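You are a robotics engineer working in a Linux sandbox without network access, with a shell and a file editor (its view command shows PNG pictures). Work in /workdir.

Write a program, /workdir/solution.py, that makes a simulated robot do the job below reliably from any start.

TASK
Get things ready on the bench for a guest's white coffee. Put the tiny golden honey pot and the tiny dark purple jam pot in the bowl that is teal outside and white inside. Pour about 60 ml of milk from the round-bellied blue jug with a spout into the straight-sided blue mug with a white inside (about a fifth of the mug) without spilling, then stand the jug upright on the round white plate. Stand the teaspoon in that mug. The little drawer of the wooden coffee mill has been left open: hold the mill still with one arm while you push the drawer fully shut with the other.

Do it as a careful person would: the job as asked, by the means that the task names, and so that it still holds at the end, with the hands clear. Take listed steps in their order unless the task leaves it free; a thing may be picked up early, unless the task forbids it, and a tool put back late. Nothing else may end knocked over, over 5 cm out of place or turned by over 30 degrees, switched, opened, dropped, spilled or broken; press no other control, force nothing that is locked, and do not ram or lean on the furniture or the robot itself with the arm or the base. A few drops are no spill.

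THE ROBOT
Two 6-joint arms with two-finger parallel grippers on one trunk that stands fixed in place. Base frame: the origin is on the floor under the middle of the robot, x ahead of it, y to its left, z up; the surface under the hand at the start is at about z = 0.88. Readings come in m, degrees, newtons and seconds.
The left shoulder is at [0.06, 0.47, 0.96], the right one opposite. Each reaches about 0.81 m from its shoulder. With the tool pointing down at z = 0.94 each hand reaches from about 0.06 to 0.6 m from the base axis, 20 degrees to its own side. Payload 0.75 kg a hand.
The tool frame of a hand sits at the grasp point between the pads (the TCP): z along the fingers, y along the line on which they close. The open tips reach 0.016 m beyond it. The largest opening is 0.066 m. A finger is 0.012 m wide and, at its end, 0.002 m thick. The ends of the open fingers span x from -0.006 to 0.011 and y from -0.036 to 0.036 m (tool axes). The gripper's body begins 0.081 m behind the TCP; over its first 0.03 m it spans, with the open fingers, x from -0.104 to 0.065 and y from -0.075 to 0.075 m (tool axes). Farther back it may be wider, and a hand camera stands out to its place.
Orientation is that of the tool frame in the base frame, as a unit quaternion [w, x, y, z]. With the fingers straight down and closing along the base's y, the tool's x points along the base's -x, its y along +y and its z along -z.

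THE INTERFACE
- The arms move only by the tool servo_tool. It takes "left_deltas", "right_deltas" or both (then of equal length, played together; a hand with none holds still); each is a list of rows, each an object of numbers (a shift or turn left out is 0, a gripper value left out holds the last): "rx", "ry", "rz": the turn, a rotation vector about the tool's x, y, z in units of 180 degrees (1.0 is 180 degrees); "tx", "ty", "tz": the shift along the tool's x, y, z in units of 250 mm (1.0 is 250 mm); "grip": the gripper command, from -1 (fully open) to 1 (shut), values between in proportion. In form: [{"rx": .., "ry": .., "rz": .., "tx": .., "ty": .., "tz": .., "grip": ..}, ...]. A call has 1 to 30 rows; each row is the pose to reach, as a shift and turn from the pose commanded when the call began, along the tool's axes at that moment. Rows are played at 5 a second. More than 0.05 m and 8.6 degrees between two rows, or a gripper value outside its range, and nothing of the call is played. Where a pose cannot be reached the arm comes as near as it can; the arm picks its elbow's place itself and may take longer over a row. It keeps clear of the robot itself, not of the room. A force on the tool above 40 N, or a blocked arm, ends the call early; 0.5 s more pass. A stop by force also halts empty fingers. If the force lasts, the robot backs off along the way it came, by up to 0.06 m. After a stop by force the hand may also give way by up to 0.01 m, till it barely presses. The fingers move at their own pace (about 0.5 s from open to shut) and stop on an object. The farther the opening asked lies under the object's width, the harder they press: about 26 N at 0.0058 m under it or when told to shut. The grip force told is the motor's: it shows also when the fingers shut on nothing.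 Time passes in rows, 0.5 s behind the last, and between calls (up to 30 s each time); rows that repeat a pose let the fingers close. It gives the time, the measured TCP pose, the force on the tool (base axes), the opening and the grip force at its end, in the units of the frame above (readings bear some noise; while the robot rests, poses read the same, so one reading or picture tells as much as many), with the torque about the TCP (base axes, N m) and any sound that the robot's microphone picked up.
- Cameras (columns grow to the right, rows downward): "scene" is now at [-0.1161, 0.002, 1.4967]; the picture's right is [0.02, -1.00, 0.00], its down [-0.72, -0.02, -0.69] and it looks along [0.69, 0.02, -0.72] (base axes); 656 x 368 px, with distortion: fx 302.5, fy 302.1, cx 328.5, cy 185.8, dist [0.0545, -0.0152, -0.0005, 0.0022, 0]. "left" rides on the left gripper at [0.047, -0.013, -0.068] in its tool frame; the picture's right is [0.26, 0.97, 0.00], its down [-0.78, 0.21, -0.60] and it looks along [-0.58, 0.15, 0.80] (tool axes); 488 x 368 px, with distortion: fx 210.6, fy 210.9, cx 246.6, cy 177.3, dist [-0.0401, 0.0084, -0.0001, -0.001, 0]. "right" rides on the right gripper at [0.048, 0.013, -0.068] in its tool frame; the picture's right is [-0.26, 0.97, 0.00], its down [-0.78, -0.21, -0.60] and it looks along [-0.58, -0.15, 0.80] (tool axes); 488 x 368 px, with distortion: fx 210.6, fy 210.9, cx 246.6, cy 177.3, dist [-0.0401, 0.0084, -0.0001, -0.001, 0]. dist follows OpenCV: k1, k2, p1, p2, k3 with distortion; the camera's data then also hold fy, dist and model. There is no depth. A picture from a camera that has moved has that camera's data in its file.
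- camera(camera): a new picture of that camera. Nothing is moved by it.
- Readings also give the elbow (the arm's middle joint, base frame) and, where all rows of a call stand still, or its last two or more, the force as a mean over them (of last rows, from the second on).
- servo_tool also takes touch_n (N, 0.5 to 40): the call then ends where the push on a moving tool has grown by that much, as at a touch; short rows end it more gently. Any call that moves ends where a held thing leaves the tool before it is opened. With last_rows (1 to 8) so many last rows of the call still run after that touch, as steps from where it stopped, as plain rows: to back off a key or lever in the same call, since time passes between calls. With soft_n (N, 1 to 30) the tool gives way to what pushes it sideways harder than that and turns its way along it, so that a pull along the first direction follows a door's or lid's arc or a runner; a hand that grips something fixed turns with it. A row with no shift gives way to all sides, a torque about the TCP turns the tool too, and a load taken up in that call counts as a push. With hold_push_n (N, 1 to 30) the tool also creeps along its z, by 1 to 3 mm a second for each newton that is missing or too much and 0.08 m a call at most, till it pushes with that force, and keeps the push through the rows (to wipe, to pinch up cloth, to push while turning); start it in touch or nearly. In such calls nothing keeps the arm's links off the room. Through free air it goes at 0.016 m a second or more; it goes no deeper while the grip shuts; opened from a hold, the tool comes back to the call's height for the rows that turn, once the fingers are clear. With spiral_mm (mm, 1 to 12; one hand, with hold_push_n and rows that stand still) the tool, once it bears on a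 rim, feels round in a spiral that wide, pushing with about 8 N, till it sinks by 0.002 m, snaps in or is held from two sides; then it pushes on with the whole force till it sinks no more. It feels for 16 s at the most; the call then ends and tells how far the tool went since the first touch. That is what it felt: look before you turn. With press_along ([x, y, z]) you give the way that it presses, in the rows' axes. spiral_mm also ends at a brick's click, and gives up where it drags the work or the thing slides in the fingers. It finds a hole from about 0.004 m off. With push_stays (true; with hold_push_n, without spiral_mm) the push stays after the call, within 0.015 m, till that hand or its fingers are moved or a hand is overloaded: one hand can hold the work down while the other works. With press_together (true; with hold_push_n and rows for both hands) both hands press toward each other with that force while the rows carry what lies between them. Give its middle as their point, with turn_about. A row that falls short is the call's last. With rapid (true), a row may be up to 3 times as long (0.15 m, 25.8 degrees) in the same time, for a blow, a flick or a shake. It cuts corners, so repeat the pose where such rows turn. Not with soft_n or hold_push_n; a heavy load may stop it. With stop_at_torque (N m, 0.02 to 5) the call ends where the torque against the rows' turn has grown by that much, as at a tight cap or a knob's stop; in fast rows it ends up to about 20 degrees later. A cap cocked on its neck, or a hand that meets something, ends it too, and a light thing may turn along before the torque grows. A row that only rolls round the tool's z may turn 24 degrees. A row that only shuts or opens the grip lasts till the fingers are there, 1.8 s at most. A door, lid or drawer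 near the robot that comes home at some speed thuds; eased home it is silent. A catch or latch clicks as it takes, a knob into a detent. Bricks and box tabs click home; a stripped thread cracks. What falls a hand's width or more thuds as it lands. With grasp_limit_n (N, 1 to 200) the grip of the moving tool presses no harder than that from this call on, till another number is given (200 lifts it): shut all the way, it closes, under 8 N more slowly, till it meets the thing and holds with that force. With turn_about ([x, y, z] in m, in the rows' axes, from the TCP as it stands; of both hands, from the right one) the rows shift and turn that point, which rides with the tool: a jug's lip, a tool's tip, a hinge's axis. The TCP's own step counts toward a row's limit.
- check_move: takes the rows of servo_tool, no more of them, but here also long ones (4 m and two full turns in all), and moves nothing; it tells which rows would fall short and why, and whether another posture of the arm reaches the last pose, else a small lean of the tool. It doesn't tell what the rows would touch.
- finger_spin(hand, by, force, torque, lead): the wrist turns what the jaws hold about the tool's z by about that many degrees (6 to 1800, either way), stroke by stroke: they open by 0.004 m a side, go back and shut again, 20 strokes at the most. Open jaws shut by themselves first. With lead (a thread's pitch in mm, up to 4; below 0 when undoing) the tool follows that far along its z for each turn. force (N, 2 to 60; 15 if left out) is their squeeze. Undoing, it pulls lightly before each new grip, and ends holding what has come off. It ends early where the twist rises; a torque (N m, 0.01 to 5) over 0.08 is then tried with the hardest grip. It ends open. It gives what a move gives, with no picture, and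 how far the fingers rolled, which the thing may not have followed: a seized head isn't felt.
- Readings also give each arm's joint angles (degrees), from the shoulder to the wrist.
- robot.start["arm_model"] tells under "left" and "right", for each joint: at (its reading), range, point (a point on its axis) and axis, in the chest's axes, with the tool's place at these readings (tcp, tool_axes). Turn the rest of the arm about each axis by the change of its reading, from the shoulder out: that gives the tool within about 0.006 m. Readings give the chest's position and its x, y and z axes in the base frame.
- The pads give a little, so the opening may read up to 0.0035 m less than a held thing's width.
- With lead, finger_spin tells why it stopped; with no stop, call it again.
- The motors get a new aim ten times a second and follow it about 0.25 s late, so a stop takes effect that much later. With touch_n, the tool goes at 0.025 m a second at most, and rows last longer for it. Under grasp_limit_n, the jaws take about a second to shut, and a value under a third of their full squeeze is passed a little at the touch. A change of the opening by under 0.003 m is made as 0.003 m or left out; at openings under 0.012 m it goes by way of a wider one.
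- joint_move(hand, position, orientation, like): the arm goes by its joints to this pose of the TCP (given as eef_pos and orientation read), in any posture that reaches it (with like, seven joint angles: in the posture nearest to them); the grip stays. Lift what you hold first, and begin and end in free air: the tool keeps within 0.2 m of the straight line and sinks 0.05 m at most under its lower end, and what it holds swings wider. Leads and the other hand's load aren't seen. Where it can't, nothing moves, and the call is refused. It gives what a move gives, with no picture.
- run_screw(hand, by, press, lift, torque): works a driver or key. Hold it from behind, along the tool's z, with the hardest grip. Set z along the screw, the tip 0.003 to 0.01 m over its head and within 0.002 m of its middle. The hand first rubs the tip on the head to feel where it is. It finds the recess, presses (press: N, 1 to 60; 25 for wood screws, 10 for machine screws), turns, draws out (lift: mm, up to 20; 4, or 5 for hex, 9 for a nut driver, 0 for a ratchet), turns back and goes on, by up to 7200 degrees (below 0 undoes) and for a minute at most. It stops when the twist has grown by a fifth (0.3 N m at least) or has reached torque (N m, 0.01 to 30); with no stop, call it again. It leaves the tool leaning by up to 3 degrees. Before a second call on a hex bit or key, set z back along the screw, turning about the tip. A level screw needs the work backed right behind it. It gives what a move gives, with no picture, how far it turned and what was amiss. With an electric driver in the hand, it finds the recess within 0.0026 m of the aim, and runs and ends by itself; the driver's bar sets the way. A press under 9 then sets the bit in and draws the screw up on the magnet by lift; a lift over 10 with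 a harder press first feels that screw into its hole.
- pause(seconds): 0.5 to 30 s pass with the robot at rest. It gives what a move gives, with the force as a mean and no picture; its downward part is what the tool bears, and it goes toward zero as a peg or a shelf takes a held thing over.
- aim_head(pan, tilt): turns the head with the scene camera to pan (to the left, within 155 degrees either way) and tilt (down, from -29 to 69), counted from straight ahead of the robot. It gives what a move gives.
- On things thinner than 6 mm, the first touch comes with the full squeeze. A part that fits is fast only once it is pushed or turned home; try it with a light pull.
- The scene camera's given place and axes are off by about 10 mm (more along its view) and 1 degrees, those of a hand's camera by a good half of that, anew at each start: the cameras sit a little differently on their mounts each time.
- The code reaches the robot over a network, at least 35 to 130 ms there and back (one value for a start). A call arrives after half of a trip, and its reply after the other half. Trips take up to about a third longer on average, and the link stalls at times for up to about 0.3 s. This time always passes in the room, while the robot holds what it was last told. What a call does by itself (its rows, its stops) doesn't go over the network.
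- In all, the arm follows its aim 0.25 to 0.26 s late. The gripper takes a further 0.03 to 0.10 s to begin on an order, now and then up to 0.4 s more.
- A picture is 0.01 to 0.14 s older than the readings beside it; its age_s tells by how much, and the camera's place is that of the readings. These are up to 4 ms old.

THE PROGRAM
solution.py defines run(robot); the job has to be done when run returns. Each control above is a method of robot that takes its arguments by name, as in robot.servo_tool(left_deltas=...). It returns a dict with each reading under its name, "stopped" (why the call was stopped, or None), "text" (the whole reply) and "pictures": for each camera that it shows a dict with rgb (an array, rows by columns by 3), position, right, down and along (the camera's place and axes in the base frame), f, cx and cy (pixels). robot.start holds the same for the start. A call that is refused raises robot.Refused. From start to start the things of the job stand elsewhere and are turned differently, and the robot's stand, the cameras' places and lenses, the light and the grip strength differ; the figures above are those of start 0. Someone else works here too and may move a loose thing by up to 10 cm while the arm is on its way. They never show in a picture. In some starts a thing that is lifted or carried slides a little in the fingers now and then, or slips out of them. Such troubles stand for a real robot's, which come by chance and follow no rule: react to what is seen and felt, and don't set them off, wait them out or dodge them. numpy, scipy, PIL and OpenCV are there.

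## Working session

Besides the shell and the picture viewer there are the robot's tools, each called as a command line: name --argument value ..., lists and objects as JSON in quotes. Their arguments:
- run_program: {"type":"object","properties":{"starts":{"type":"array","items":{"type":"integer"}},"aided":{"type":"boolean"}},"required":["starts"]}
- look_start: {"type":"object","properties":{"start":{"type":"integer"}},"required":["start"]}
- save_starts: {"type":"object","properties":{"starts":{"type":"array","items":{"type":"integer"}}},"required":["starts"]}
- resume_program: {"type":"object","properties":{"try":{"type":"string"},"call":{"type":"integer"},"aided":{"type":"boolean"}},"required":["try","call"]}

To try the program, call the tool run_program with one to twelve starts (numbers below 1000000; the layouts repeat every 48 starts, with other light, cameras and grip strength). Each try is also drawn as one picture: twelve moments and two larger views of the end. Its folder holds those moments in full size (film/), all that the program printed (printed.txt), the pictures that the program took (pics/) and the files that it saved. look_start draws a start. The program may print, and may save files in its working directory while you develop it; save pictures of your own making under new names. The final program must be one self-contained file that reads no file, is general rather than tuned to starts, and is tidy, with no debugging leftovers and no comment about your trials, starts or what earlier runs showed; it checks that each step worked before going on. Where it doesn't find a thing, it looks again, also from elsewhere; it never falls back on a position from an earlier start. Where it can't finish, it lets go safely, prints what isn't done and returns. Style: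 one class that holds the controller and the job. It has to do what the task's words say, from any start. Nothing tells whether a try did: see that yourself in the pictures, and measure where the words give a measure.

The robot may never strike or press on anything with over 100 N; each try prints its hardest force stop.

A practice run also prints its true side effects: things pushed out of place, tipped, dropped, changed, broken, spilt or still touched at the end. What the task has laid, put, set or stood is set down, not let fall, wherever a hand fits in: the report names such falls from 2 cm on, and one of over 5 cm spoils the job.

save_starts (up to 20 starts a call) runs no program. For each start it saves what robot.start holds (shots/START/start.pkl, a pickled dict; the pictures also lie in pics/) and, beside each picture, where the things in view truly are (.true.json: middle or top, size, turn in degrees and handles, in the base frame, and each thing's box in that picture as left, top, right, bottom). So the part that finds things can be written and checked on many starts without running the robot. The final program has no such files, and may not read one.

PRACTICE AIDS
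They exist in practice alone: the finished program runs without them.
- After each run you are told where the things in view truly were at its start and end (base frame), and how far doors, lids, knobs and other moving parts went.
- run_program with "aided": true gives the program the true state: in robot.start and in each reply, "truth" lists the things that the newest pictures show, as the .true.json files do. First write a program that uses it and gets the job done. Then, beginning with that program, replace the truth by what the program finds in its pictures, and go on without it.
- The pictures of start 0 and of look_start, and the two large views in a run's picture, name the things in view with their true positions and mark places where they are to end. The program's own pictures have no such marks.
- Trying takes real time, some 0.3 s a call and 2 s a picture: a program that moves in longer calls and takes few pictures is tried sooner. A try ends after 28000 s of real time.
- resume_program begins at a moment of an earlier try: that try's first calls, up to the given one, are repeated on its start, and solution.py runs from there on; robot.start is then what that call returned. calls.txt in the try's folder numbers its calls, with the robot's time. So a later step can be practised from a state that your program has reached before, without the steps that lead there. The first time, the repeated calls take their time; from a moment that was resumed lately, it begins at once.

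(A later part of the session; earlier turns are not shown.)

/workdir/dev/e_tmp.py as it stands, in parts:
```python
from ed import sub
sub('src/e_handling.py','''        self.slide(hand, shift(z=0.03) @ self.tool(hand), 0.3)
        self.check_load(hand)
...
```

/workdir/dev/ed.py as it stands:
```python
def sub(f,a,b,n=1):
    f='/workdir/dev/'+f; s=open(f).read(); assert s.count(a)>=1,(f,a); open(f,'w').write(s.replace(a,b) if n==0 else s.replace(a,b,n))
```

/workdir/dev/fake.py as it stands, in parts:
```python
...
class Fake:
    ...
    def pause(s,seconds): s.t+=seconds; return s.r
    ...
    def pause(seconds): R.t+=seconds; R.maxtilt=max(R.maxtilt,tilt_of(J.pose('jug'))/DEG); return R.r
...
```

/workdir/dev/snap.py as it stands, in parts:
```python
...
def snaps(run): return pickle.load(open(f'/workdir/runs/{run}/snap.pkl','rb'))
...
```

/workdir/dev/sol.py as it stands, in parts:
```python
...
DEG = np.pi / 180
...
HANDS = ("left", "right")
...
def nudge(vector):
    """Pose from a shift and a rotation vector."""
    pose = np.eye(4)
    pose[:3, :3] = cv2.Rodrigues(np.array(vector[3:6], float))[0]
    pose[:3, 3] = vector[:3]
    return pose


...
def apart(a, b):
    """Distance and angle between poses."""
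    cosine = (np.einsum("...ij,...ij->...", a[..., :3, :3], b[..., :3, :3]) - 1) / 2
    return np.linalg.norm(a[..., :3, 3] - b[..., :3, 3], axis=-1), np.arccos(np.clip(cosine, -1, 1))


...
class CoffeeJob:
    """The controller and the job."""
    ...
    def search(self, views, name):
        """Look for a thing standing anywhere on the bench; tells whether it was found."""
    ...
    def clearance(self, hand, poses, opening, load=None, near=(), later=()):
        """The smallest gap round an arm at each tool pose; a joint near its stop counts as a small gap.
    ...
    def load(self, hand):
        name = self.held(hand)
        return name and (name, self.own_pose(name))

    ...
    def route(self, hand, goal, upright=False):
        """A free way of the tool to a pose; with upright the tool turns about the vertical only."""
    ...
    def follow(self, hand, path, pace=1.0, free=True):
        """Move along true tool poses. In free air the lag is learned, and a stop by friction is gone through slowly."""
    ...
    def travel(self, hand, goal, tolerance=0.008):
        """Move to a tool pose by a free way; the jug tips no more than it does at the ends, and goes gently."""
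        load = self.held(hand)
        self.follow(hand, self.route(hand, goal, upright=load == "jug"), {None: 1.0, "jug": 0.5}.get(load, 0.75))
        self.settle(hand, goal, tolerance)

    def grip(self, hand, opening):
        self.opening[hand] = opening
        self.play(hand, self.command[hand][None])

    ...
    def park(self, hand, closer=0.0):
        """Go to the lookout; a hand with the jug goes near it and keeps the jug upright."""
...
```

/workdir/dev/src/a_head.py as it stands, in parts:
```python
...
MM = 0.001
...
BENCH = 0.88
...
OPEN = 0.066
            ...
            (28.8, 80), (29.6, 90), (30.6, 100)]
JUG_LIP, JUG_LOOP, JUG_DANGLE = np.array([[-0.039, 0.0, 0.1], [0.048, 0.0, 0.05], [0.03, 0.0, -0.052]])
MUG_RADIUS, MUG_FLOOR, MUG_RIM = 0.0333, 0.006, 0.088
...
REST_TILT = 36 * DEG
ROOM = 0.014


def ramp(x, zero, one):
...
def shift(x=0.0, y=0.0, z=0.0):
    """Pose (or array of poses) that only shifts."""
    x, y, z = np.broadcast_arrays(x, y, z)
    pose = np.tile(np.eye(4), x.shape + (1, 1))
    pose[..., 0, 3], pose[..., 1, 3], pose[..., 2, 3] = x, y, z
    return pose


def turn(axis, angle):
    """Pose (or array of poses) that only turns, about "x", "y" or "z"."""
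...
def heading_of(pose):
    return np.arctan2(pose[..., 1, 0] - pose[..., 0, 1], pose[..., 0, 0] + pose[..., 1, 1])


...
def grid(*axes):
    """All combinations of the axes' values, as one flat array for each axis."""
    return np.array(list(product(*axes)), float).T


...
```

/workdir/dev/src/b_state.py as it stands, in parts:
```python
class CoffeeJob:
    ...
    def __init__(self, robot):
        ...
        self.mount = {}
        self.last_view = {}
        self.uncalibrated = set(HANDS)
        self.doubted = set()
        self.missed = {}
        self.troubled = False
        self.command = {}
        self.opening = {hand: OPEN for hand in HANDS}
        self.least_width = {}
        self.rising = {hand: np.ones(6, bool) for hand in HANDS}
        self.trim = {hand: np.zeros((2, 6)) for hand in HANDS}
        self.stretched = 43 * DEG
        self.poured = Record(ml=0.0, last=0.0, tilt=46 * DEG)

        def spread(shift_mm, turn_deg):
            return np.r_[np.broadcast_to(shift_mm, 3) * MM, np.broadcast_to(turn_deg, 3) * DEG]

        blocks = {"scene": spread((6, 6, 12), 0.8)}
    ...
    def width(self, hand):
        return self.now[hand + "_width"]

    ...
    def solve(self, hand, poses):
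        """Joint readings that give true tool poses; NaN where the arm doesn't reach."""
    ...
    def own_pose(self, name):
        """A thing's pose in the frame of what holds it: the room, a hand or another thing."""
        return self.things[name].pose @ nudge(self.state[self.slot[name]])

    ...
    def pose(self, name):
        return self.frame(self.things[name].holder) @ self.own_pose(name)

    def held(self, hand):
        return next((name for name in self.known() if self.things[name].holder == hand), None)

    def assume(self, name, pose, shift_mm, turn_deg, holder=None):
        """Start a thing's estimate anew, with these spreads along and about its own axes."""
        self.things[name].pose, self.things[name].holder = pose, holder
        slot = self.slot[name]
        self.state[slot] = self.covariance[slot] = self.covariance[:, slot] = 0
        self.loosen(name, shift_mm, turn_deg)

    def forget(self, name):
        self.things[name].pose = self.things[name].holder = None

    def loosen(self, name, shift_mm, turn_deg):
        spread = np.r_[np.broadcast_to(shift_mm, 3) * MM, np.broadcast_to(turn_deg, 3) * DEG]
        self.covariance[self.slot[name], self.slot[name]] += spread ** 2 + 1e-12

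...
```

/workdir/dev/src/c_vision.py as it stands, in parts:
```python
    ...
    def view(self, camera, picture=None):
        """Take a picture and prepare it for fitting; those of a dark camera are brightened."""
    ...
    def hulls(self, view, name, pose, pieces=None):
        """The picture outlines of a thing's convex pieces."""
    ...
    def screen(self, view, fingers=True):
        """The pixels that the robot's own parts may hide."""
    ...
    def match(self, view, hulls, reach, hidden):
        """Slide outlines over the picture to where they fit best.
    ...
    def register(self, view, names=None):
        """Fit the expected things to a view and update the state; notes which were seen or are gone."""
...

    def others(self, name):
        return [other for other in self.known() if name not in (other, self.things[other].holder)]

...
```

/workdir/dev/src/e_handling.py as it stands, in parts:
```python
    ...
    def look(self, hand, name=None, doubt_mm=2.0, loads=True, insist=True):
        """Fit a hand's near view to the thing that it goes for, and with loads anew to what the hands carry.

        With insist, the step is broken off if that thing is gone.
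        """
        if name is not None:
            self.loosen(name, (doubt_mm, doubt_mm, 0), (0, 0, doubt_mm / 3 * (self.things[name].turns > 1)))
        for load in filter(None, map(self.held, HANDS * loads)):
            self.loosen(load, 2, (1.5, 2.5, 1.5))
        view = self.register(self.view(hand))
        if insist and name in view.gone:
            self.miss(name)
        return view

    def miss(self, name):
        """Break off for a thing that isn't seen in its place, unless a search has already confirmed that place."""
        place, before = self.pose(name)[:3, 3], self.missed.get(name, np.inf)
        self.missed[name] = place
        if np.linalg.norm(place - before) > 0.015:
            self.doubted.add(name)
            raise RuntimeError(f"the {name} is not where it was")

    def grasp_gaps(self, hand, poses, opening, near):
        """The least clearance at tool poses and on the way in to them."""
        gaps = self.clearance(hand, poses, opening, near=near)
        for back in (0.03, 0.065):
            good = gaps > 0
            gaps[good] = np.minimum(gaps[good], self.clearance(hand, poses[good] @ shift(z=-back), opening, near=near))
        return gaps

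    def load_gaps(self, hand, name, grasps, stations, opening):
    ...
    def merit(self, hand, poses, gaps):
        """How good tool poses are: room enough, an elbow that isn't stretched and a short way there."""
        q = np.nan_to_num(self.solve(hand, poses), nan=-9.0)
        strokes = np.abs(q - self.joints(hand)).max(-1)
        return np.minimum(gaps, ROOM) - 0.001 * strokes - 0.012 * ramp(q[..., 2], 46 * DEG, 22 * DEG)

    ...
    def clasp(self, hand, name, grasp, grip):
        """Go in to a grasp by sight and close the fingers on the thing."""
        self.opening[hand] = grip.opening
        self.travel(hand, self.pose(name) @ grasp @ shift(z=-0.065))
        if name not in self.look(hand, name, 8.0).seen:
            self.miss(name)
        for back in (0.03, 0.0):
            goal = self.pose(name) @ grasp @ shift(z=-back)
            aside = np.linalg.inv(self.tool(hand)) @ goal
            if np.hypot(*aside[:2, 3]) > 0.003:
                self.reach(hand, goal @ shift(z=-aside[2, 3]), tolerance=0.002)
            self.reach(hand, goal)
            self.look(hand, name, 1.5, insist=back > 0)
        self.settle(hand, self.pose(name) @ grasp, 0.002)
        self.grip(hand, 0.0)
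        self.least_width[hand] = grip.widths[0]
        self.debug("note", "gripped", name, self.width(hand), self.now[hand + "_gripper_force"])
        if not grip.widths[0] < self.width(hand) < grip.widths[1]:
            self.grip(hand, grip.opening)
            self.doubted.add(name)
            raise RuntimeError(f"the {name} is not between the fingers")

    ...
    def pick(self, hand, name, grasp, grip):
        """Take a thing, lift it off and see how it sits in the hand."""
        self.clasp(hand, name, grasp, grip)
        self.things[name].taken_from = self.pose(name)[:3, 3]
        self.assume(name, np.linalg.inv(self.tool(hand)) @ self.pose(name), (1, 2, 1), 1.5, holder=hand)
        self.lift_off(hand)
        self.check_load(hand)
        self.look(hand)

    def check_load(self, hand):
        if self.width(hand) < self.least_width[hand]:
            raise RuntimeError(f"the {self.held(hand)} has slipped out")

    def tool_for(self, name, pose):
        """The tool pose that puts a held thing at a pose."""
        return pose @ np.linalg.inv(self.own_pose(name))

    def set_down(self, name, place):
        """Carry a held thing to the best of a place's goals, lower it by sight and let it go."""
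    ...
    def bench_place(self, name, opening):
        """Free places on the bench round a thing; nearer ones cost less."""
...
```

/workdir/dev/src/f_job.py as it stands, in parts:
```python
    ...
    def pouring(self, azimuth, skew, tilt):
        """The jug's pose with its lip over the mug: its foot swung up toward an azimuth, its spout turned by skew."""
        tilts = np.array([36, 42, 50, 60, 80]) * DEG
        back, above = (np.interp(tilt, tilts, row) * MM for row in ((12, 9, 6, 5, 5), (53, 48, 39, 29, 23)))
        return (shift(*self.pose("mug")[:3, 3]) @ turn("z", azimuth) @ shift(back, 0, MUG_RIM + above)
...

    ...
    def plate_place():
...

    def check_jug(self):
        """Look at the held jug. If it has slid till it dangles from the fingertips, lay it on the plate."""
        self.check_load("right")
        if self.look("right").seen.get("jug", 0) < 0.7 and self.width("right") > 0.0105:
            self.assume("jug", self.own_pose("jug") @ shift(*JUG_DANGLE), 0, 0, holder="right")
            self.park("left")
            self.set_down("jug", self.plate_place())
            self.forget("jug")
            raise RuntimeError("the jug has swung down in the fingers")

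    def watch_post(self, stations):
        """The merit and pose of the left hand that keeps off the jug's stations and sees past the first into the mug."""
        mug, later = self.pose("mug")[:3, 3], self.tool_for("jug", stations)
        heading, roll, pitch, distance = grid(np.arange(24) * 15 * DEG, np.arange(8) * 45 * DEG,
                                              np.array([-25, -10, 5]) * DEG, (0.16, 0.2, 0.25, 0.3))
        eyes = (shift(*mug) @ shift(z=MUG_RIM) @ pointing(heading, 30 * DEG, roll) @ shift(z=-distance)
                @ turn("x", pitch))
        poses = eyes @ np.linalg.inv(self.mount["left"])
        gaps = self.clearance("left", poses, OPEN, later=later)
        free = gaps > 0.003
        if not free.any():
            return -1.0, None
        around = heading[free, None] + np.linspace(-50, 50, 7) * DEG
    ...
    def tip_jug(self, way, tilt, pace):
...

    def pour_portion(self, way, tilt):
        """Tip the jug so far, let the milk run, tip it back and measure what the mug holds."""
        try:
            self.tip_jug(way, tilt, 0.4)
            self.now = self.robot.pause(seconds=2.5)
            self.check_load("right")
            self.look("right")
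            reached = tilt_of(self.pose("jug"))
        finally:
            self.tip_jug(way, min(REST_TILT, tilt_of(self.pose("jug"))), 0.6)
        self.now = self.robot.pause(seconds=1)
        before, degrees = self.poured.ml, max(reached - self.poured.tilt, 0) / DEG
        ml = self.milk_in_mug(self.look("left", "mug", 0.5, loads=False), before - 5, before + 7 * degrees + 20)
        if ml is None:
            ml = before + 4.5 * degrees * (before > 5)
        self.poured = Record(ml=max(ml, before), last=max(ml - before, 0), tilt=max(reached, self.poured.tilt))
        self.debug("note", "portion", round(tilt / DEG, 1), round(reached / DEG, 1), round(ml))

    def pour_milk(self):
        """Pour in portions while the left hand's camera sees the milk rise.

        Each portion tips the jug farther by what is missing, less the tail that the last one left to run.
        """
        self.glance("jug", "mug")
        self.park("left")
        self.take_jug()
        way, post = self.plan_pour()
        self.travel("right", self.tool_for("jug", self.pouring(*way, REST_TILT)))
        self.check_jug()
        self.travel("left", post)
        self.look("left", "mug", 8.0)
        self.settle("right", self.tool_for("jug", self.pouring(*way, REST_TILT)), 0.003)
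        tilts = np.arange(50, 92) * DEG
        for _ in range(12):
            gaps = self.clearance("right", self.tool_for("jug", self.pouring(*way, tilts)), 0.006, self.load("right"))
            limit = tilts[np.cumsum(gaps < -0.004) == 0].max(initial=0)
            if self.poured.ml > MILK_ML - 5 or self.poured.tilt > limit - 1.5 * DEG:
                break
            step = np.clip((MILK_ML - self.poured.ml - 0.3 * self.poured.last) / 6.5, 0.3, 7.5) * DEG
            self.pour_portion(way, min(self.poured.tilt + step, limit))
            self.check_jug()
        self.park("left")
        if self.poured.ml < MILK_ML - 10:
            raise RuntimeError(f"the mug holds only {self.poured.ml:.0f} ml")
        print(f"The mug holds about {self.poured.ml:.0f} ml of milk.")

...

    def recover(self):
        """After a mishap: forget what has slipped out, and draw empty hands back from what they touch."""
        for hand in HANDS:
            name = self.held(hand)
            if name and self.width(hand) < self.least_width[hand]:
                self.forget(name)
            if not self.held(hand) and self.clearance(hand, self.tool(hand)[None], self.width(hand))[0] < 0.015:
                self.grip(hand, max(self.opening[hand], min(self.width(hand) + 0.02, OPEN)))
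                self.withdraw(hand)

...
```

View /tmp/a.png

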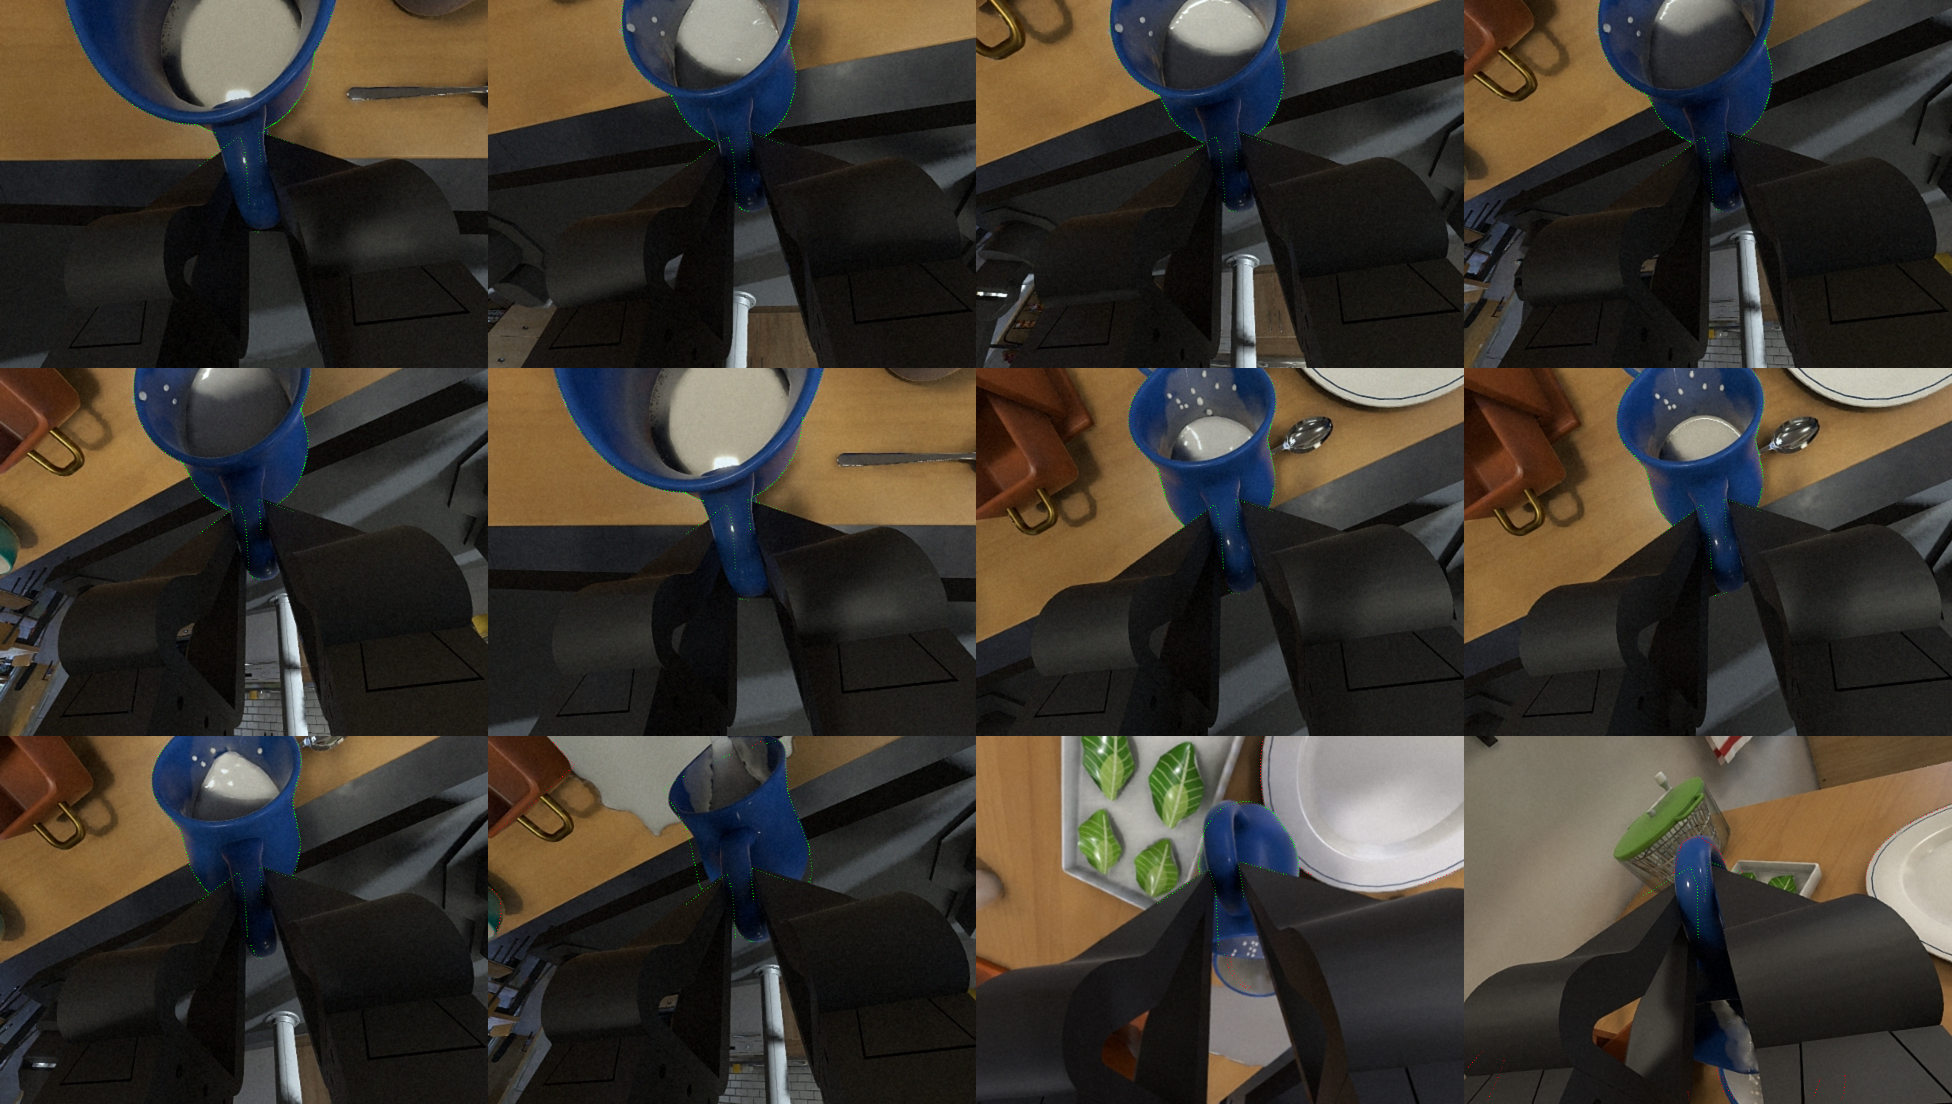

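```bash
cd /workdir/dev; cat > t_held4.py <<'EOF'
from snap import *
for d in sorted(glob.glob('/workdir/runs/04[34]_start*')+glob.glob('/workdir/runs/037_start*')):
    run=d[14:]; S=snaps(run); log=open(d+'/log.txt').read()
    seen={int(m[1]):m[2] for m in re.finditer(r'\[(\d+)\] t=\S+ cpu=\S+ (?:left|right)(.*)',log)}
    J=CoffeeJob(Record(start=S[0]['now'])); seg=[]; out=[]
    for s in S+[None]:
        if s and s['things']['jug'][1] in HANDS:
            h=s['things']['jug'][1]; own=s['things']['jug'][0]@nudge(s['state'][J.slot['jug']])
            l,a=apart(np.linalg.inv(own),np.linalg.inv(s['things']['jug'][0])); m=re.search(r'jug:(\S+)',seen.get(s['i'],''))
            seg.append((l*1e3,a/DEG,s['now'][h+'_width']*1e3,(float(m[1]) if m else 0) if s['camera']==h else 9,own[0,2]))
        elif seg:
            a=np.array(seg); seg=[]
            out.append(f"{'N' if a[0,2]>30 else 'A' if a[0,4]<0 else 'B'} d={a[:,0].max():.1f} a={a[:,1].max():.1f} w={a[0,2]:.1f}{a[:,2].min()-a[0,2]:+.1f}{a[:,2].max()-a[0,2]:+.1f} seen={a[:,3].min():.2f}")
    print(run[9:],' | '.join(out))
EOF
OMP_NUM_THREADS=1 python3 t_held4.py
```

```text
200 N d=1.9 a=0.9 w=60.5+0.0+0.0 seen=0.92 | B d=4.1 a=2.1 w=6.2+0.0+0.0 seen=0.80
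201 N d=0.8 a=0.6 w=59.7+0.0+0.0 seen=0.97 | B d=3.7 a=2.1 w=6.0-0.2+0.0 seen=0.72
202 N d=0.7 a=0.6 w=59.6+0.0+0.0 seen=0.92 | A d=11.9 a=18.1 w=9.2-1.4+0.0 seen=0.00
203 N d=3.9 a=0.5 w=60.1+0.0+0.0 seen=0.00 | B d=4.3 a=1.5 w=5.9+0.0+0.0 seen=0.95 | B d=4.6 a=2.2 w=6.2+0.0+0.0 seen=0.94 | B d=1.5 a=1.2 w=6.6+0.0+0.0 seen=0.77
204 N d=1.5 a=1.6 w=59.6+0.0+0.0 seen=0.84 | A d=5.2 a=6.4 w=7.4-0.6+0.0 seen=0.00
205 A d=6.6 a=11.1 w=6.6-1.3+0.0 seen=0.00
206 N d=2.4 a=0.9 w=59.4+0.0+0.0 seen=0.91 | B d=3.4 a=2.2 w=5.9-0.3+0.0 seen=0.66
207 N d=0.0 a=0.0 w=60.4+0.0+0.0 seen=0.96 | N d=1.1 a=0.5 w=59.7+0.0+0.0 seen=0.95 | A d=5.8 a=6.9 w=7.4-0.7+0.0 seen=0.00
208 B d=3.5 a=5.2 w=6.1-0.2+0.0 seen=0.77
209 A d=13.0 a=8.7 w=8.0-0.6+0.0 seen=0.00
210 N d=1.9 a=1.3 w=59.9+0.0+0.0 seen=0.96 | A d=7.7 a=7.2 w=7.0-0.3+0.0 seen=0.00
211 B d=4.3 a=3.0 w=6.2+0.0+0.0 seen=0.68
201 N d=0.9 a=0.6 w=59.7+0.0+0.0 seen=0.96 | B d=3.2 a=3.1 w=5.8+0.0+0.0 seen=0.47
203 N d=1.1 a=0.5 w=59.7+0.0+0.0 seen=0.78 | B d=3.8 a=1.4 w=6.2+0.0+0.0 seen=0.76
212 N d=1.4 a=1.1 w=60.1-0.4+0.0 seen=0.98 | A d=8.0 a=11.8 w=8.6-0.7+0.0 seen=0.00
213 N d=1.1 a=0.6 w=59.6+0.0+0.0 seen=0.96 | B d=3.6 a=2.4 w=6.7+0.0+0.0 seen=0.91
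214 N d=2.1 a=0.8 w=59.5+0.0+0.0 seen=0.95 | A d=5.9 a=6.3 w=7.0-0.5+0.0 seen=0.00
215 N d=1.7 a=1.1 w=59.8+0.0+0.0 seen=0.99 | A d=17.3 a=21.4 w=9.0-1.1+0.0 seen=0.00
216 N d=0.8 a=0.6 w=59.7+0.0+0.0 seen=0.92 | B d=3.4 a=3.0 w=6.0-0.3+0.0 seen=0.48
217 N d=1.7 a=1.0 w=60.1+0.0+0.0 seen=0.98 | B d=4.4 a=3.0 w=5.7-0.2+0.0 seen=0.85
218 N d=1.7 a=0.6 w=59.5+0.0+0.0 seen=0.94 | B d=1.8 a=1.5 w=6.4-0.3+0.0 seen=0.65
219 N d=1.8 a=0.8 w=59.6+0.0+0.0 seen=0.94 | A d=11.9 a=16.6 w=8.4-0.7+0.0 seen=0.00
220 N d=2.3 a=0.5 w=59.6+0.0+0.0 seen=0.87 | B d=3.9 a=4.9 w=5.7-0.2+0.0 seen=0.47
221 N d=0.8 a=1.0 w=59.8+0.0+0.0 seen=0.83 | A d=6.1 a=4.6 w=5.9-0.2+0.0 seen=0.00
222 N d=1.5 a=1.1 w=59.7+0.0+0.0 seen=1.00 | B d=2.2 a=2.8 w=6.1+0.0+0.0 seen=0.48
223 N d=1.9 a=0.5 w=59.6+0.0+0.0 seen=0.95 | B d=5.9 a=3.4 w=6.4-0.6+0.0 seen=0.74
224 B d=2.6 a=2.0 w=6.2+0.0+0.0 seen=0.53
225 B d=0.5 a=0.6 w=6.1+0.0+4.8 seen=0.00
226 B d=2.8 a=2.8 w=6.1-0.3+0.0 seen=0.77
227 B d=5.8 a=5.3 w=6.5-0.4+0.0 seen=0.75
228 N d=1.4 a=0.8 w=60.0+0.0+0.0 seen=0.91 | B d=3.8 a=3.1 w=6.7-0.1+0.0 seen=0.91
229 N d=1.1 a=0.3 w=59.5+0.0+0.0 seen=0.91 | B d=3.0 a=1.3 w=5.4+0.0+0.0 seen=0.88
230 
231 N d=2.8 a=2.4 w=59.5+0.0+0.0 seen=0.94 | B d=3.8 a=3.5 w=6.6-0.5+0.0 seen=0.59
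232 N d=2.1 a=0.5 w=59.7+0.0+0.0 seen=0.93 | B d=2.8 a=1.7 w=6.2+0.0+0.0 seen=0.64
233 N d=1.0 a=1.0 w=59.5+0.0+0.0 seen=0.95 | B d=1.4 a=1.6 w=5.9+0.0+0.0 seen=0.52
```

```bash
cd /workdir/dev; cat > e1.py <<'EOF'
from ed import sub
sub('src/c_vision.py','''    def others(self, name):''','''    def find_in_hand(self, view, name):
        """Fit a thing anew that has slid along the fingers and swung between them; gives how well it fits."""
        tool, hidden = self.tool(view.camera), self.screen(view)

        def attempt(pose, reach):
            fit = self.match(view, self.hulls(view, name, pose), reach, hidden)
            step = np.r_[fit.step, 0] * (view.back @ pose @ shift(z=0.07))[2, 3] / view.lens["f"]
            return Record(pose=shift(*view.pose[:3, :3] @ step) @ pose, explained=fit.explained)

        best = self.pose(name)
        for slides, swings, reach in ((range(0, 41, 10), range(-75, 76, 15), 70), (range(-6, 7, 3), range(-10, 11, 5), 15)):
            slide, swing = grid(slides, swings)
            poses = tool @ shift(z=slide * MM) @ turn("y", swing * DEG) @ np.linalg.inv(tool) @ best
            best = max((attempt(pose, reach) for pose in poses), key=lambda fit: fit.explained).pose
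        self.assume(name, np.linalg.inv(tool) @ best, 5, 5, holder=view.camera)
        self.register(view, [name])
        self.loosen(name, 2, 2)
        return self.register(view, [name]).seen.get(name, 0)

    def others(self, name):''')
sub('src/b_state.py','''        self.least_width = {}
''','''        self.holds = {}
''')
sub('src/e_handling.py','''        view = self.register(self.view(hand))
        if insist and name in view.gone:
            self.miss(name)
        return view
''','''        view = self.register(self.view(hand))
        if self.held(hand) == "jug":
            self.check_slide(view)
        if insist and name in view.gone:
            self.miss(name)
        return view

    def check_slide(self, view):
        """Follow the jug if the fingers or their camera tell that it has moved in them; break off if it has moved far."""
        hand, hold, before = view.camera, self.holds[view.camera], self.own_pose("jug")
        pried = self.width(hand) > hold.width + PRIED
        if pried or view.seen.get("jug", 0) < 0.4:
            if self.find_in_hand(view, "jug") < 0.7 and not pried:
                self.assume("jug", before, 2, 2, holder=hand)
            hold.width = self.width(hand)
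        length, angle = apart(np.linalg.inv(self.own_pose("jug")), hold.grasp)
        if length > 0.01 or angle > 10 * DEG:
            self.debug("note", "slid", round(length, 4), round(angle / DEG), view.seen)
            hold.grasp, hold.swing, hold.slid = np.linalg.inv(self.own_pose("jug")), hold.swing + angle, True
            raise RuntimeError("the jug has slid in the fingers")
''')
sub('src/e_handling.py','''        self.least_width[hand] = grip.widths[0]
''','')
sub('src/e_handling.py','''        self.assume(name, np.linalg.inv(self.tool(hand)) @ self.pose(name), (1, 2, 1), 1.5, holder=hand)
''','''        own = np.linalg.inv(self.tool(hand)) @ self.pose(name)
        self.assume(name, own, (1, 2, 1), 1.5, holder=hand)
        self.holds[hand] = Record(least=grip.widths[0], width=self.width(hand), grasp=np.linalg.inv(own), swing=0.0,
                                  slid=False)
''')
sub('src/e_handling.py','''    def check_load(self, hand):
        if self.width(hand) < self.least_width[hand]:
            raise RuntimeError(f"the {self.held(hand)} has slipped out")
''','''    def check_load(self, hand):
        """Feel by the fingers' opening whether what they hold has slipped out, or the jug has slid."""
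        if self.width(hand) < self.holds[hand].least:
            raise RuntimeError(f"the {self.held(hand)} has slipped out")
        if self.held(hand) == "jug" and self.width(hand) > self.holds[hand].width + PRIED:
            self.look(hand)
''')
sub('src/a_head.py','''ROOM = 0.014
''','''ROOM = 0.014
PRIED = 0.0007
''')
sub('src/f_job.py','''    def check_jug(self):
        """Look at the held jug. If it has slid till it dangles from the fingertips, lay it on the plate."""
        self.check_load("right")
        if self.look("right").seen.get("jug", 0) < 0.7 and self.width("right") > 0.0105:
            self.assume("jug", self.own_pose("jug") @ shift(*JUG_DANGLE), 0, 0, holder="right")
            self.park("left")
            self.set_down("jug", self.plate_place())
            self.forget("jug")
            raise RuntimeError("the jug has swung down in the fingers")
''','''    def check_jug(self):
        self.check_load("right")
        self.look("right")

    def bring_jug(self, way):
        """Carry the jug upright to the mug's side; tip it only from there on, and feel its hold after each little bit."""
        rest = self.pouring(*way, REST_TILT)
        goal, steps = self.tool_for("jug", rest), np.arange(-0.2, 0.21, 0.02)
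        x, y, z = grid(rest[0, 3] + steps, rest[1, 3] + steps, BENCH + np.array([0.1, 0.13]))
        poses = self.tool_for("jug", shift(x, y, z) @ turn("z", heading_of(rest)))
        gaps = self.clearance("right", poses, self.width("right"), self.load("right"))
        strokes = np.nan_to_num(np.abs(self.solve("right", poses) - self.solve("right", goal)).max(1))
        merits = np.where(gaps > 0, self.merit("right", poses, gaps / 2) - 0.1 * apart(poses, goal)[0] - 0.005 * strokes, -1)
        self.debug("note", "upright stand", round(merits.max(), 4), apart(poses, goal)[0][merits.argmax()].round(3), round(strokes[merits.argmax()] / DEG))
        if merits.max() > -0.5:
            self.travel("right", poses[merits.argmax()], 0.02)
            self.check_jug()
        for part in filter(len, np.array_split(self.route("right", goal, upright=True), 3)):
            self.follow("right", part, 0.5)
            self.check_load("right")
        self.check_jug()
''')
sub('src/f_job.py','''        self.travel("right", self.tool_for("jug", self.pouring(*way, REST_TILT)))
        self.check_jug()
''','''        self.bring_jug(way)
''')
sub('src/f_job.py','''            self.tip_jug(way, tilt, 0.4)
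            self.now = self.robot.pause(seconds=2.5)
            self.check_load("right")
            self.look("right")
''','''            self.tip_jug(way, tilt, 0.4)
            self.check_load("right")
            self.now = self.robot.pause(seconds=2.5)
            self.check_jug()
''')
sub('src/f_job.py','''        """After a mishap: forget what has slipped out, and draw empty hands back from what they touch."""
        for hand in HANDS:
            name = self.held(hand)
            if name and self.width(hand) < self.least_width[hand]:
                self.forget(name)
''','''        """After a mishap: forget what has slipped out, put down what has slid, and draw empty hands back."""
        for hand in HANDS:
            name = self.held(hand)
            if name and self.width(hand) < self.holds[hand].least:
                self.forget(name)
            elif name and self.holds[hand].slid:
                self.put_down_jug(hand)
''')
sub('src/f_job.py','''    def recover(self):''','''    def put_down_jug(self, hand):
        """Stand a jug that has slid on the bench, to take it afresh; one that only dangles is laid on the plate."""
        if self.holds[hand].swing < 45 * DEG:
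            self.set_down("jug", self.bench_place("jug", min(self.width(hand) + 0.024, OPEN)))
            self.look(hand, "jug", 4.0)
        else:
            pass

    def recover(self):''')
EOF
python3 e1.py; grep -n "least_width" src/*.py *.py | cut -c1-120
```

```text
e1.py:22:sub('src/b_state.py','''        self.least_width = {}
e1.py:50:sub('src/e_handling.py','''        self.least_width[hand] = grip.widths[0]
e1.py:59:        if self.width(hand) < self.least_width[hand]:
e1.py:119:            if name and self.width(hand) < self.least_width[hand]:
mkres.py:13:        q=J.joints(h); J.opening[h]=0 if J.held(h) else J.width(h); J.least_width[h]=.001
sol.py:234:        self.least_width = {}
sol.py:1239:        self.least_width[hand] = grip.widths[0]
sol.py:1269:        if self.width(hand) < self.least_width[hand]:
sol.py:1726:            if name and self.width(hand) < self.least_width[hand]:
sol_044.py:234:        self.least_width = {}
sol_044.py:1239:        self.least_width[hand] = grip.widths[0]
sol_044.py:1269:        if self.width(hand) < self.least_width[hand]:
sol_044.py:1726:            if name and self.width(hand) < self.least_width[hand]:
```

```bash
cd /workdir/dev; cat > e2.py <<'EOF'
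from ed import sub
sub('src/f_job.py','''        if self.holds[hand].swing < 45 * DEG:
            self.set_down("jug", self.bench_place("jug", min(self.width(hand) + 0.024, OPEN)))
            self.look(hand, "jug", 4.0)
        else:
            pass
''','''        if self.holds[hand].swing < DANGLING:
            self.set_down("jug", self.bench_place("jug", min(self.width(hand) + 0.024, OPEN)))
        else:
            place, hanging = self.plate_place(), self.pose("jug") @ shift(*JUG_BELLY)
            place.goals = place.goals @ shift(*JUG_BELLY - hanging[:3, 3]) @ self.pose("jug")
            self.park(HANDS[hand == "left"])
            self.set_down("jug", place)
            self.forget("jug")
''')
sub('src/a_head.py','''JUG_LIP, JUG_LOOP, JUG_DANGLE = np.array([[-0.039, 0.0, 0.1], [0.048, 0.0, 0.05], [0.03, 0.0, -0.052]])''',
'''JUG_LIP, JUG_LOOP, JUG_BELLY = np.array([[-0.039, 0.0, 0.1], [0.048, 0.0, 0.05], [0.0, 0.0, 0.04]])''')
sub('src/a_head.py','''PRIED = 0.0007
''','''PRIED = 0.0007
DANGLING = 45 * DEG
''')
sub('src/e_handling.py','''        if self.held(hand) == "jug":
            self.check_slide(view)''','''        if self.held(hand) == "jug" and self.holds[hand].swing < DANGLING:
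            self.check_slide(view)''')
sub('mkres.py','J.least_width[h]=.001','J.holds[h]=Record(least=.001,width=J.width(h),grasp=J.held(h) and np.linalg.inv(J.own_pose(J.held(h))),swing=0.,slid=False)')
EOF
python3 e2.py; cat build.py; grep -v "^    settle\|^      #" ../runs/044_start225/log.txt | sed -n '/set down jug/,$p' | cut -c1-200 | awk 'NR<14 || /TROUBLE|STEP|places|choose/' | head -50; cat t_find.py | head -60
```

```text
import sys,glob,re
# build.py [experiment.py|final] -> solution.py ; always writes dev/sol.py (importable, with debug)
src=''.join(open(f).read() for f in sorted(glob.glob('/workdir/dev/src/*.py')))
dbg=open('/workdir/dev/dbg.py').read()
open('/workdir/dev/sol.py','w').write(src+dbg)
if len(sys.argv)>1:
    if sys.argv[1]=='final': out=''.join(l for l in src.splitlines(True) if not l.strip().startswith('self.debug('))
    else: out=src+dbg+(open(sys.argv[1]).read() if sys.argv[1]!='debug' else '')
    open('/workdir/solution.py','w').write(out); compile(out,'solution.py','exec')
 t=87.5 set down jug [4.7 3.  7.8] [-0.02 -0.    1.  ]
 t=90.5 TROUBLE the jug has swung down in the fingers
  [39] t=95.5 cpu=8 scene bowl:0.59 mill:0.89 mug:0.85 plate:0.73 spoon:0.49 
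  [40] t=95.5 cpu=9 scene  GONE jug
  [41] t=95.5 cpu=9 left bowl:0.77 drawer:0.90 mill:0.88 mug:0.82 
  [42] t=95.5 cpu=9 right bowl:0.97 drawer:0.90 mill:0.81 mug:0.91 spoon:0.88 
  [43] t=95.5 cpu=9 scene  
  [44] t=95.5 cpu=9 left bowl:0.76 drawer:0.90 mill:0.88 mug:0.82 
  [45] t=95.5 cpu=9 right bowl:0.97 drawer:0.90 mill:0.81 mug:0.89 spoon:0.88 
  [46] t=95.5 cpu=10 scene mill:0.89 
  [47] t=95.5 cpu=10 left drawer:0.95 mill:0.87 
  [48] t=95.5 cpu=10 right drawer:0.95 mill:0.81 
  places plate=[ 410. -357.]/0 bowl=[369. 298.]/0 mug=[ 405. -179.]/-13 jug=[159. 629.]/-67 mill=[500.  15.]/-90 drawer=[441.  14.]/-90 honey=[369. 318.]/30 jam=[369. 273.]/29 spoon=[ 319. -244.]/-90
 t=95.5 choose jug left -0.9875 [-0.09  0.   -1.  ] [-1.   -0.    0.09]
 t=95.5 TROUBLE no hand has room to move the jug
  places plate=[ 410. -357.]/0 bowl=[369. 298.]/-0 mug=[ 405. -179.]/-13 jug=[144. 625.]/-52 mill=[500.  15.]/-90 drawer=[441.  14.]/-90 honey=[369. 318.]/30 jam=[369. 273.]/29 spoon=[ 319. -244.]/-90
 t=95.5 choose jug left -0.9875 [-0.09  0.   -1.  ] [-1.   -0.    0.09]
 t=95.5 TROUBLE no hand has room to move the jug
  places plate=[ 410. -357.]/0 bowl=[369. 298.]/0 mug=[ 405. -179.]/-13 jug=[144. 628.]/-52 mill=[500.  15.]/-90 drawer=[441.  14.]/-90 honey=[369. 318.]/30 jam=[369. 273.]/29 spoon=[ 319. -244.]/-90
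 t=95.5 choose jug left -0.9875 [-0.09  0.   -1.  ] [-1.   -0.    0.09]
 t=95.5 TROUBLE no hand has room to move the jug
  places plate=[ 410. -357.]/0 bowl=[369. 298.]/-0 mug=[ 405. -179.]/-13 jug=[144. 625.]/-45 mill=[500.  15.]/-90 drawer=[441.  14.]/-90 honey=[369. 318.]/30 jam=[369. 273.]/29 spoon=[ 319. -244.]/-90
 t=95.5 choose jug left -0.9875 [-0.09  0.   -1.  ] [-1.   -0.    0.09]
 t=95.5 TROUBLE no hand has room to move the jug
 t=95.5 STEP stand the jug on the plate
  places plate=[ 410. -357.]/0 bowl=[369. 298.]/-0 mug=[ 404. -179.]/-13 jug=[159. 628.]/-75 mill=[500.  15.]/-90 drawer=[441.  14.]/-90 honey=[369. 318.]/30 jam=[369. 273.]/29 spoon=[ 319. -244.]/-90
 t=95.5 choose jug left -0.9876 [ 0.09  0.   -1.  ] [1.   0.   0.09]
 t=95.5 TROUBLE no hand has room to move the jug
  places plate=[ 410. -357.]/0 bowl=[369. 298.]/-0 mug=[ 404. -179.]/-13 jug=[148. 631.]/-52 mill=[500.  15.]/-90 drawer=[441.  14.]/-90 honey=[369. 318.]/30 jam=[369. 273.]/29 spoon=[ 319. -244.]/-90
 t=95.5 choose jug left -0.9875 [-0.09  0.   -1.  ] [-1.   -0.    0.09]
 t=95.5 TROUBLE no hand has room to move the jug
  places plate=[ 410. -357.]/0 bowl=[369. 298.]/-0 mug=[ 404. -179.]/-13 jug=[159. 632.]/-75 mill=[500.  15.]/-90 drawer=[440.  14.]/-90 honey=[369. 318.]/30 jam=[369. 274.]/29 spoon=[ 319. -244.]/-90
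 t=95.5 choose jug left -0.9876 [ 0.09  0.   -1.  ] [1.   0.   0.09]
 t=95.5 TROUBLE no hand has room to move the jug
  places plate=[ 410. -357.]/0 bowl=[369. 298.]/-0 mug=[ 404. -179.]/-13 jug=[159. 632.]/-67 mill=[500.  15.]/-90 drawer=[440.  14.]/-90 honey=[369. 318.]/30 jam=[369. 274.]/29 spoon=[ 319. -244.]/-90
 t=95.5 choose jug left -0.9875 [-0.09  0.   -1.  ] [-1.   -0.    0.09]
 t=95.5 TROUBLE no hand has room to move the jug
 t=95.5 STEP stand the teaspoon in the mug
  places plate=[ 410. -357.]/0 bowl=[369. 298.]/-0 mug=[ 404. -179.]/-13 jug=[148. 627.]/-52 mill=[500.  15.]/-90 drawer=[440.  14.]/-90 honey=[369. 318.]/30 jam=[369. 274.]/29 spoon=[ 319. -244.]/-90
 t=95.5 choose spoon right -0.995 [-0.5   0.   -0.87] [-0.87  0.    0.5 ]
 t=95.5 TROUBLE no hand has room to move the spoon
  places plate=[ 410. -357.]/0 bowl=[369. 298.]/-0 mug=[ 404. -179.]/-13 jug=[155. 633.]/-67 mill=[500.  15.]/-90 drawer=[440.  14.]/-90 honey=[369. 318.]/30 jam=[369. 274.]/29 spoon=[ 319. -244.]/-90
 t=95.5 choose spoon left -2.0 [-0.71  0.   -0.71] [-0.71  0.    0.71]
 t=95.5 TROUBLE no hand has room to move the spoon
  places plate=[ 410. -357.]/0 bowl=[369. 298.]/-0 mug=[ 404. -179.]/-13 jug=[148. 631.]/-75 mill=[500.  15.]/-90 drawer=[440.  14.]/-90 honey=[369. 318.]/30 jam=[369. 274.]/29 spoon=[ 319. -244.]/-90
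 t=95.5 choose spoon right -0.995 [-0.5   0.   -0.87] [-0.87  0.    0.5 ]
 t=95.5 TROUBLE no hand has room to move the spoon
  places plate=[ 410. -357.]/0 bowl=[369. 298.]/-0 mug=[ 404. -179.]/-13 jug=[155. 629.]/-67 mill=[500.  15.]/-90 drawer=[440.  14.]/-90 honey=[369. 318.]/30 jam=[369. 274.]/29 spoon=[ 319. -244.]/-90
 t=95.5 choose spoon right -0.9969 [-0.5   0.   -0.87] [-0.87  0.    0.5 ]
 t=95.5 TROUBLE no hand has room to move the spoon
import sol,sys,json,time
from sol import *
from sheet import load
from shapes0 import NAMES
sol.SAVE[0]=False; sol.VERBOSE.clear()
def truth(i):
    T={}
    for c in['scene','left','right']:
        for t in json.load(open(f'/workdir/shots/{i}/pics/000_{c}.true.json'))['things']:
            if 'centre' in t: T[t['name']]=t
            elif t['name']=='bowl': T.setdefault('teal breakfast bowl',dict(centre=t['top'],yaw=0))
            elif t['name']=='plate': T.setdefault('plate',dict(centre=t['top'],yaw=0))
    return T
def truepose(n,T):
    t=T[NAMES[n]]; a=t['yaw']*DEG; off={'jug':-.0184,'mug':-.019,'spoon':.0465}.get(n,0)
    return shift(t['centre'][0]+off*np.cos(a),t['centre'][1]+off*np.sin(a),.88)@turn('z',a)
def err(J,n,T):
    if J.things[n].pose is None: return None
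    a,b=J.pose(n),truepose(n,T); return np.r_[(a-b)[:2,3]*1e3,((heading_of(a)-heading_of(b))/DEG+180)%360-180 if J.things[n].turns>1 else 0]
if __name__=='__main__':
  if 1<len(sys.argv)<4: sol.VERBOSE.update(['spot','candidate','orient','register']); sol.SAVE[0]=True
  E=[];t0=time.time()
  for i in [int(a) for a in sys.argv[1:]] or range(60):
    s=load(i); J=CoffeeJob(Record(start=s)); T=truth(i)
    J.locate([J.view(c,s['pictures'][c]) for c in ('scene',)+HANDS]); out=' '.join(J.uncalibrated)
    for n in NAMES:
        e=err(J,n,T)
        if e is None: out+=f' {n} MISSING'
        elif np.abs(e[:2]).max()>35 or abs(e[2])>10: out+=f' {n} {e.round()}'
    e=np.array([err(J,n,T) if J.things[n].pose is not None else [np.nan]*3 for n in NAMES]); E.append(e)
    if out or np.nanmax(np.abs(e-np.nanmedian(e,0))[:,:2])>12: print(i,out,'| after',np.abs(e[:,:2]).max(1).round())
  print(list(NAMES),'\n',np.nanmedian(np.abs(E),0).round(1).T,time.time()-t0)
```

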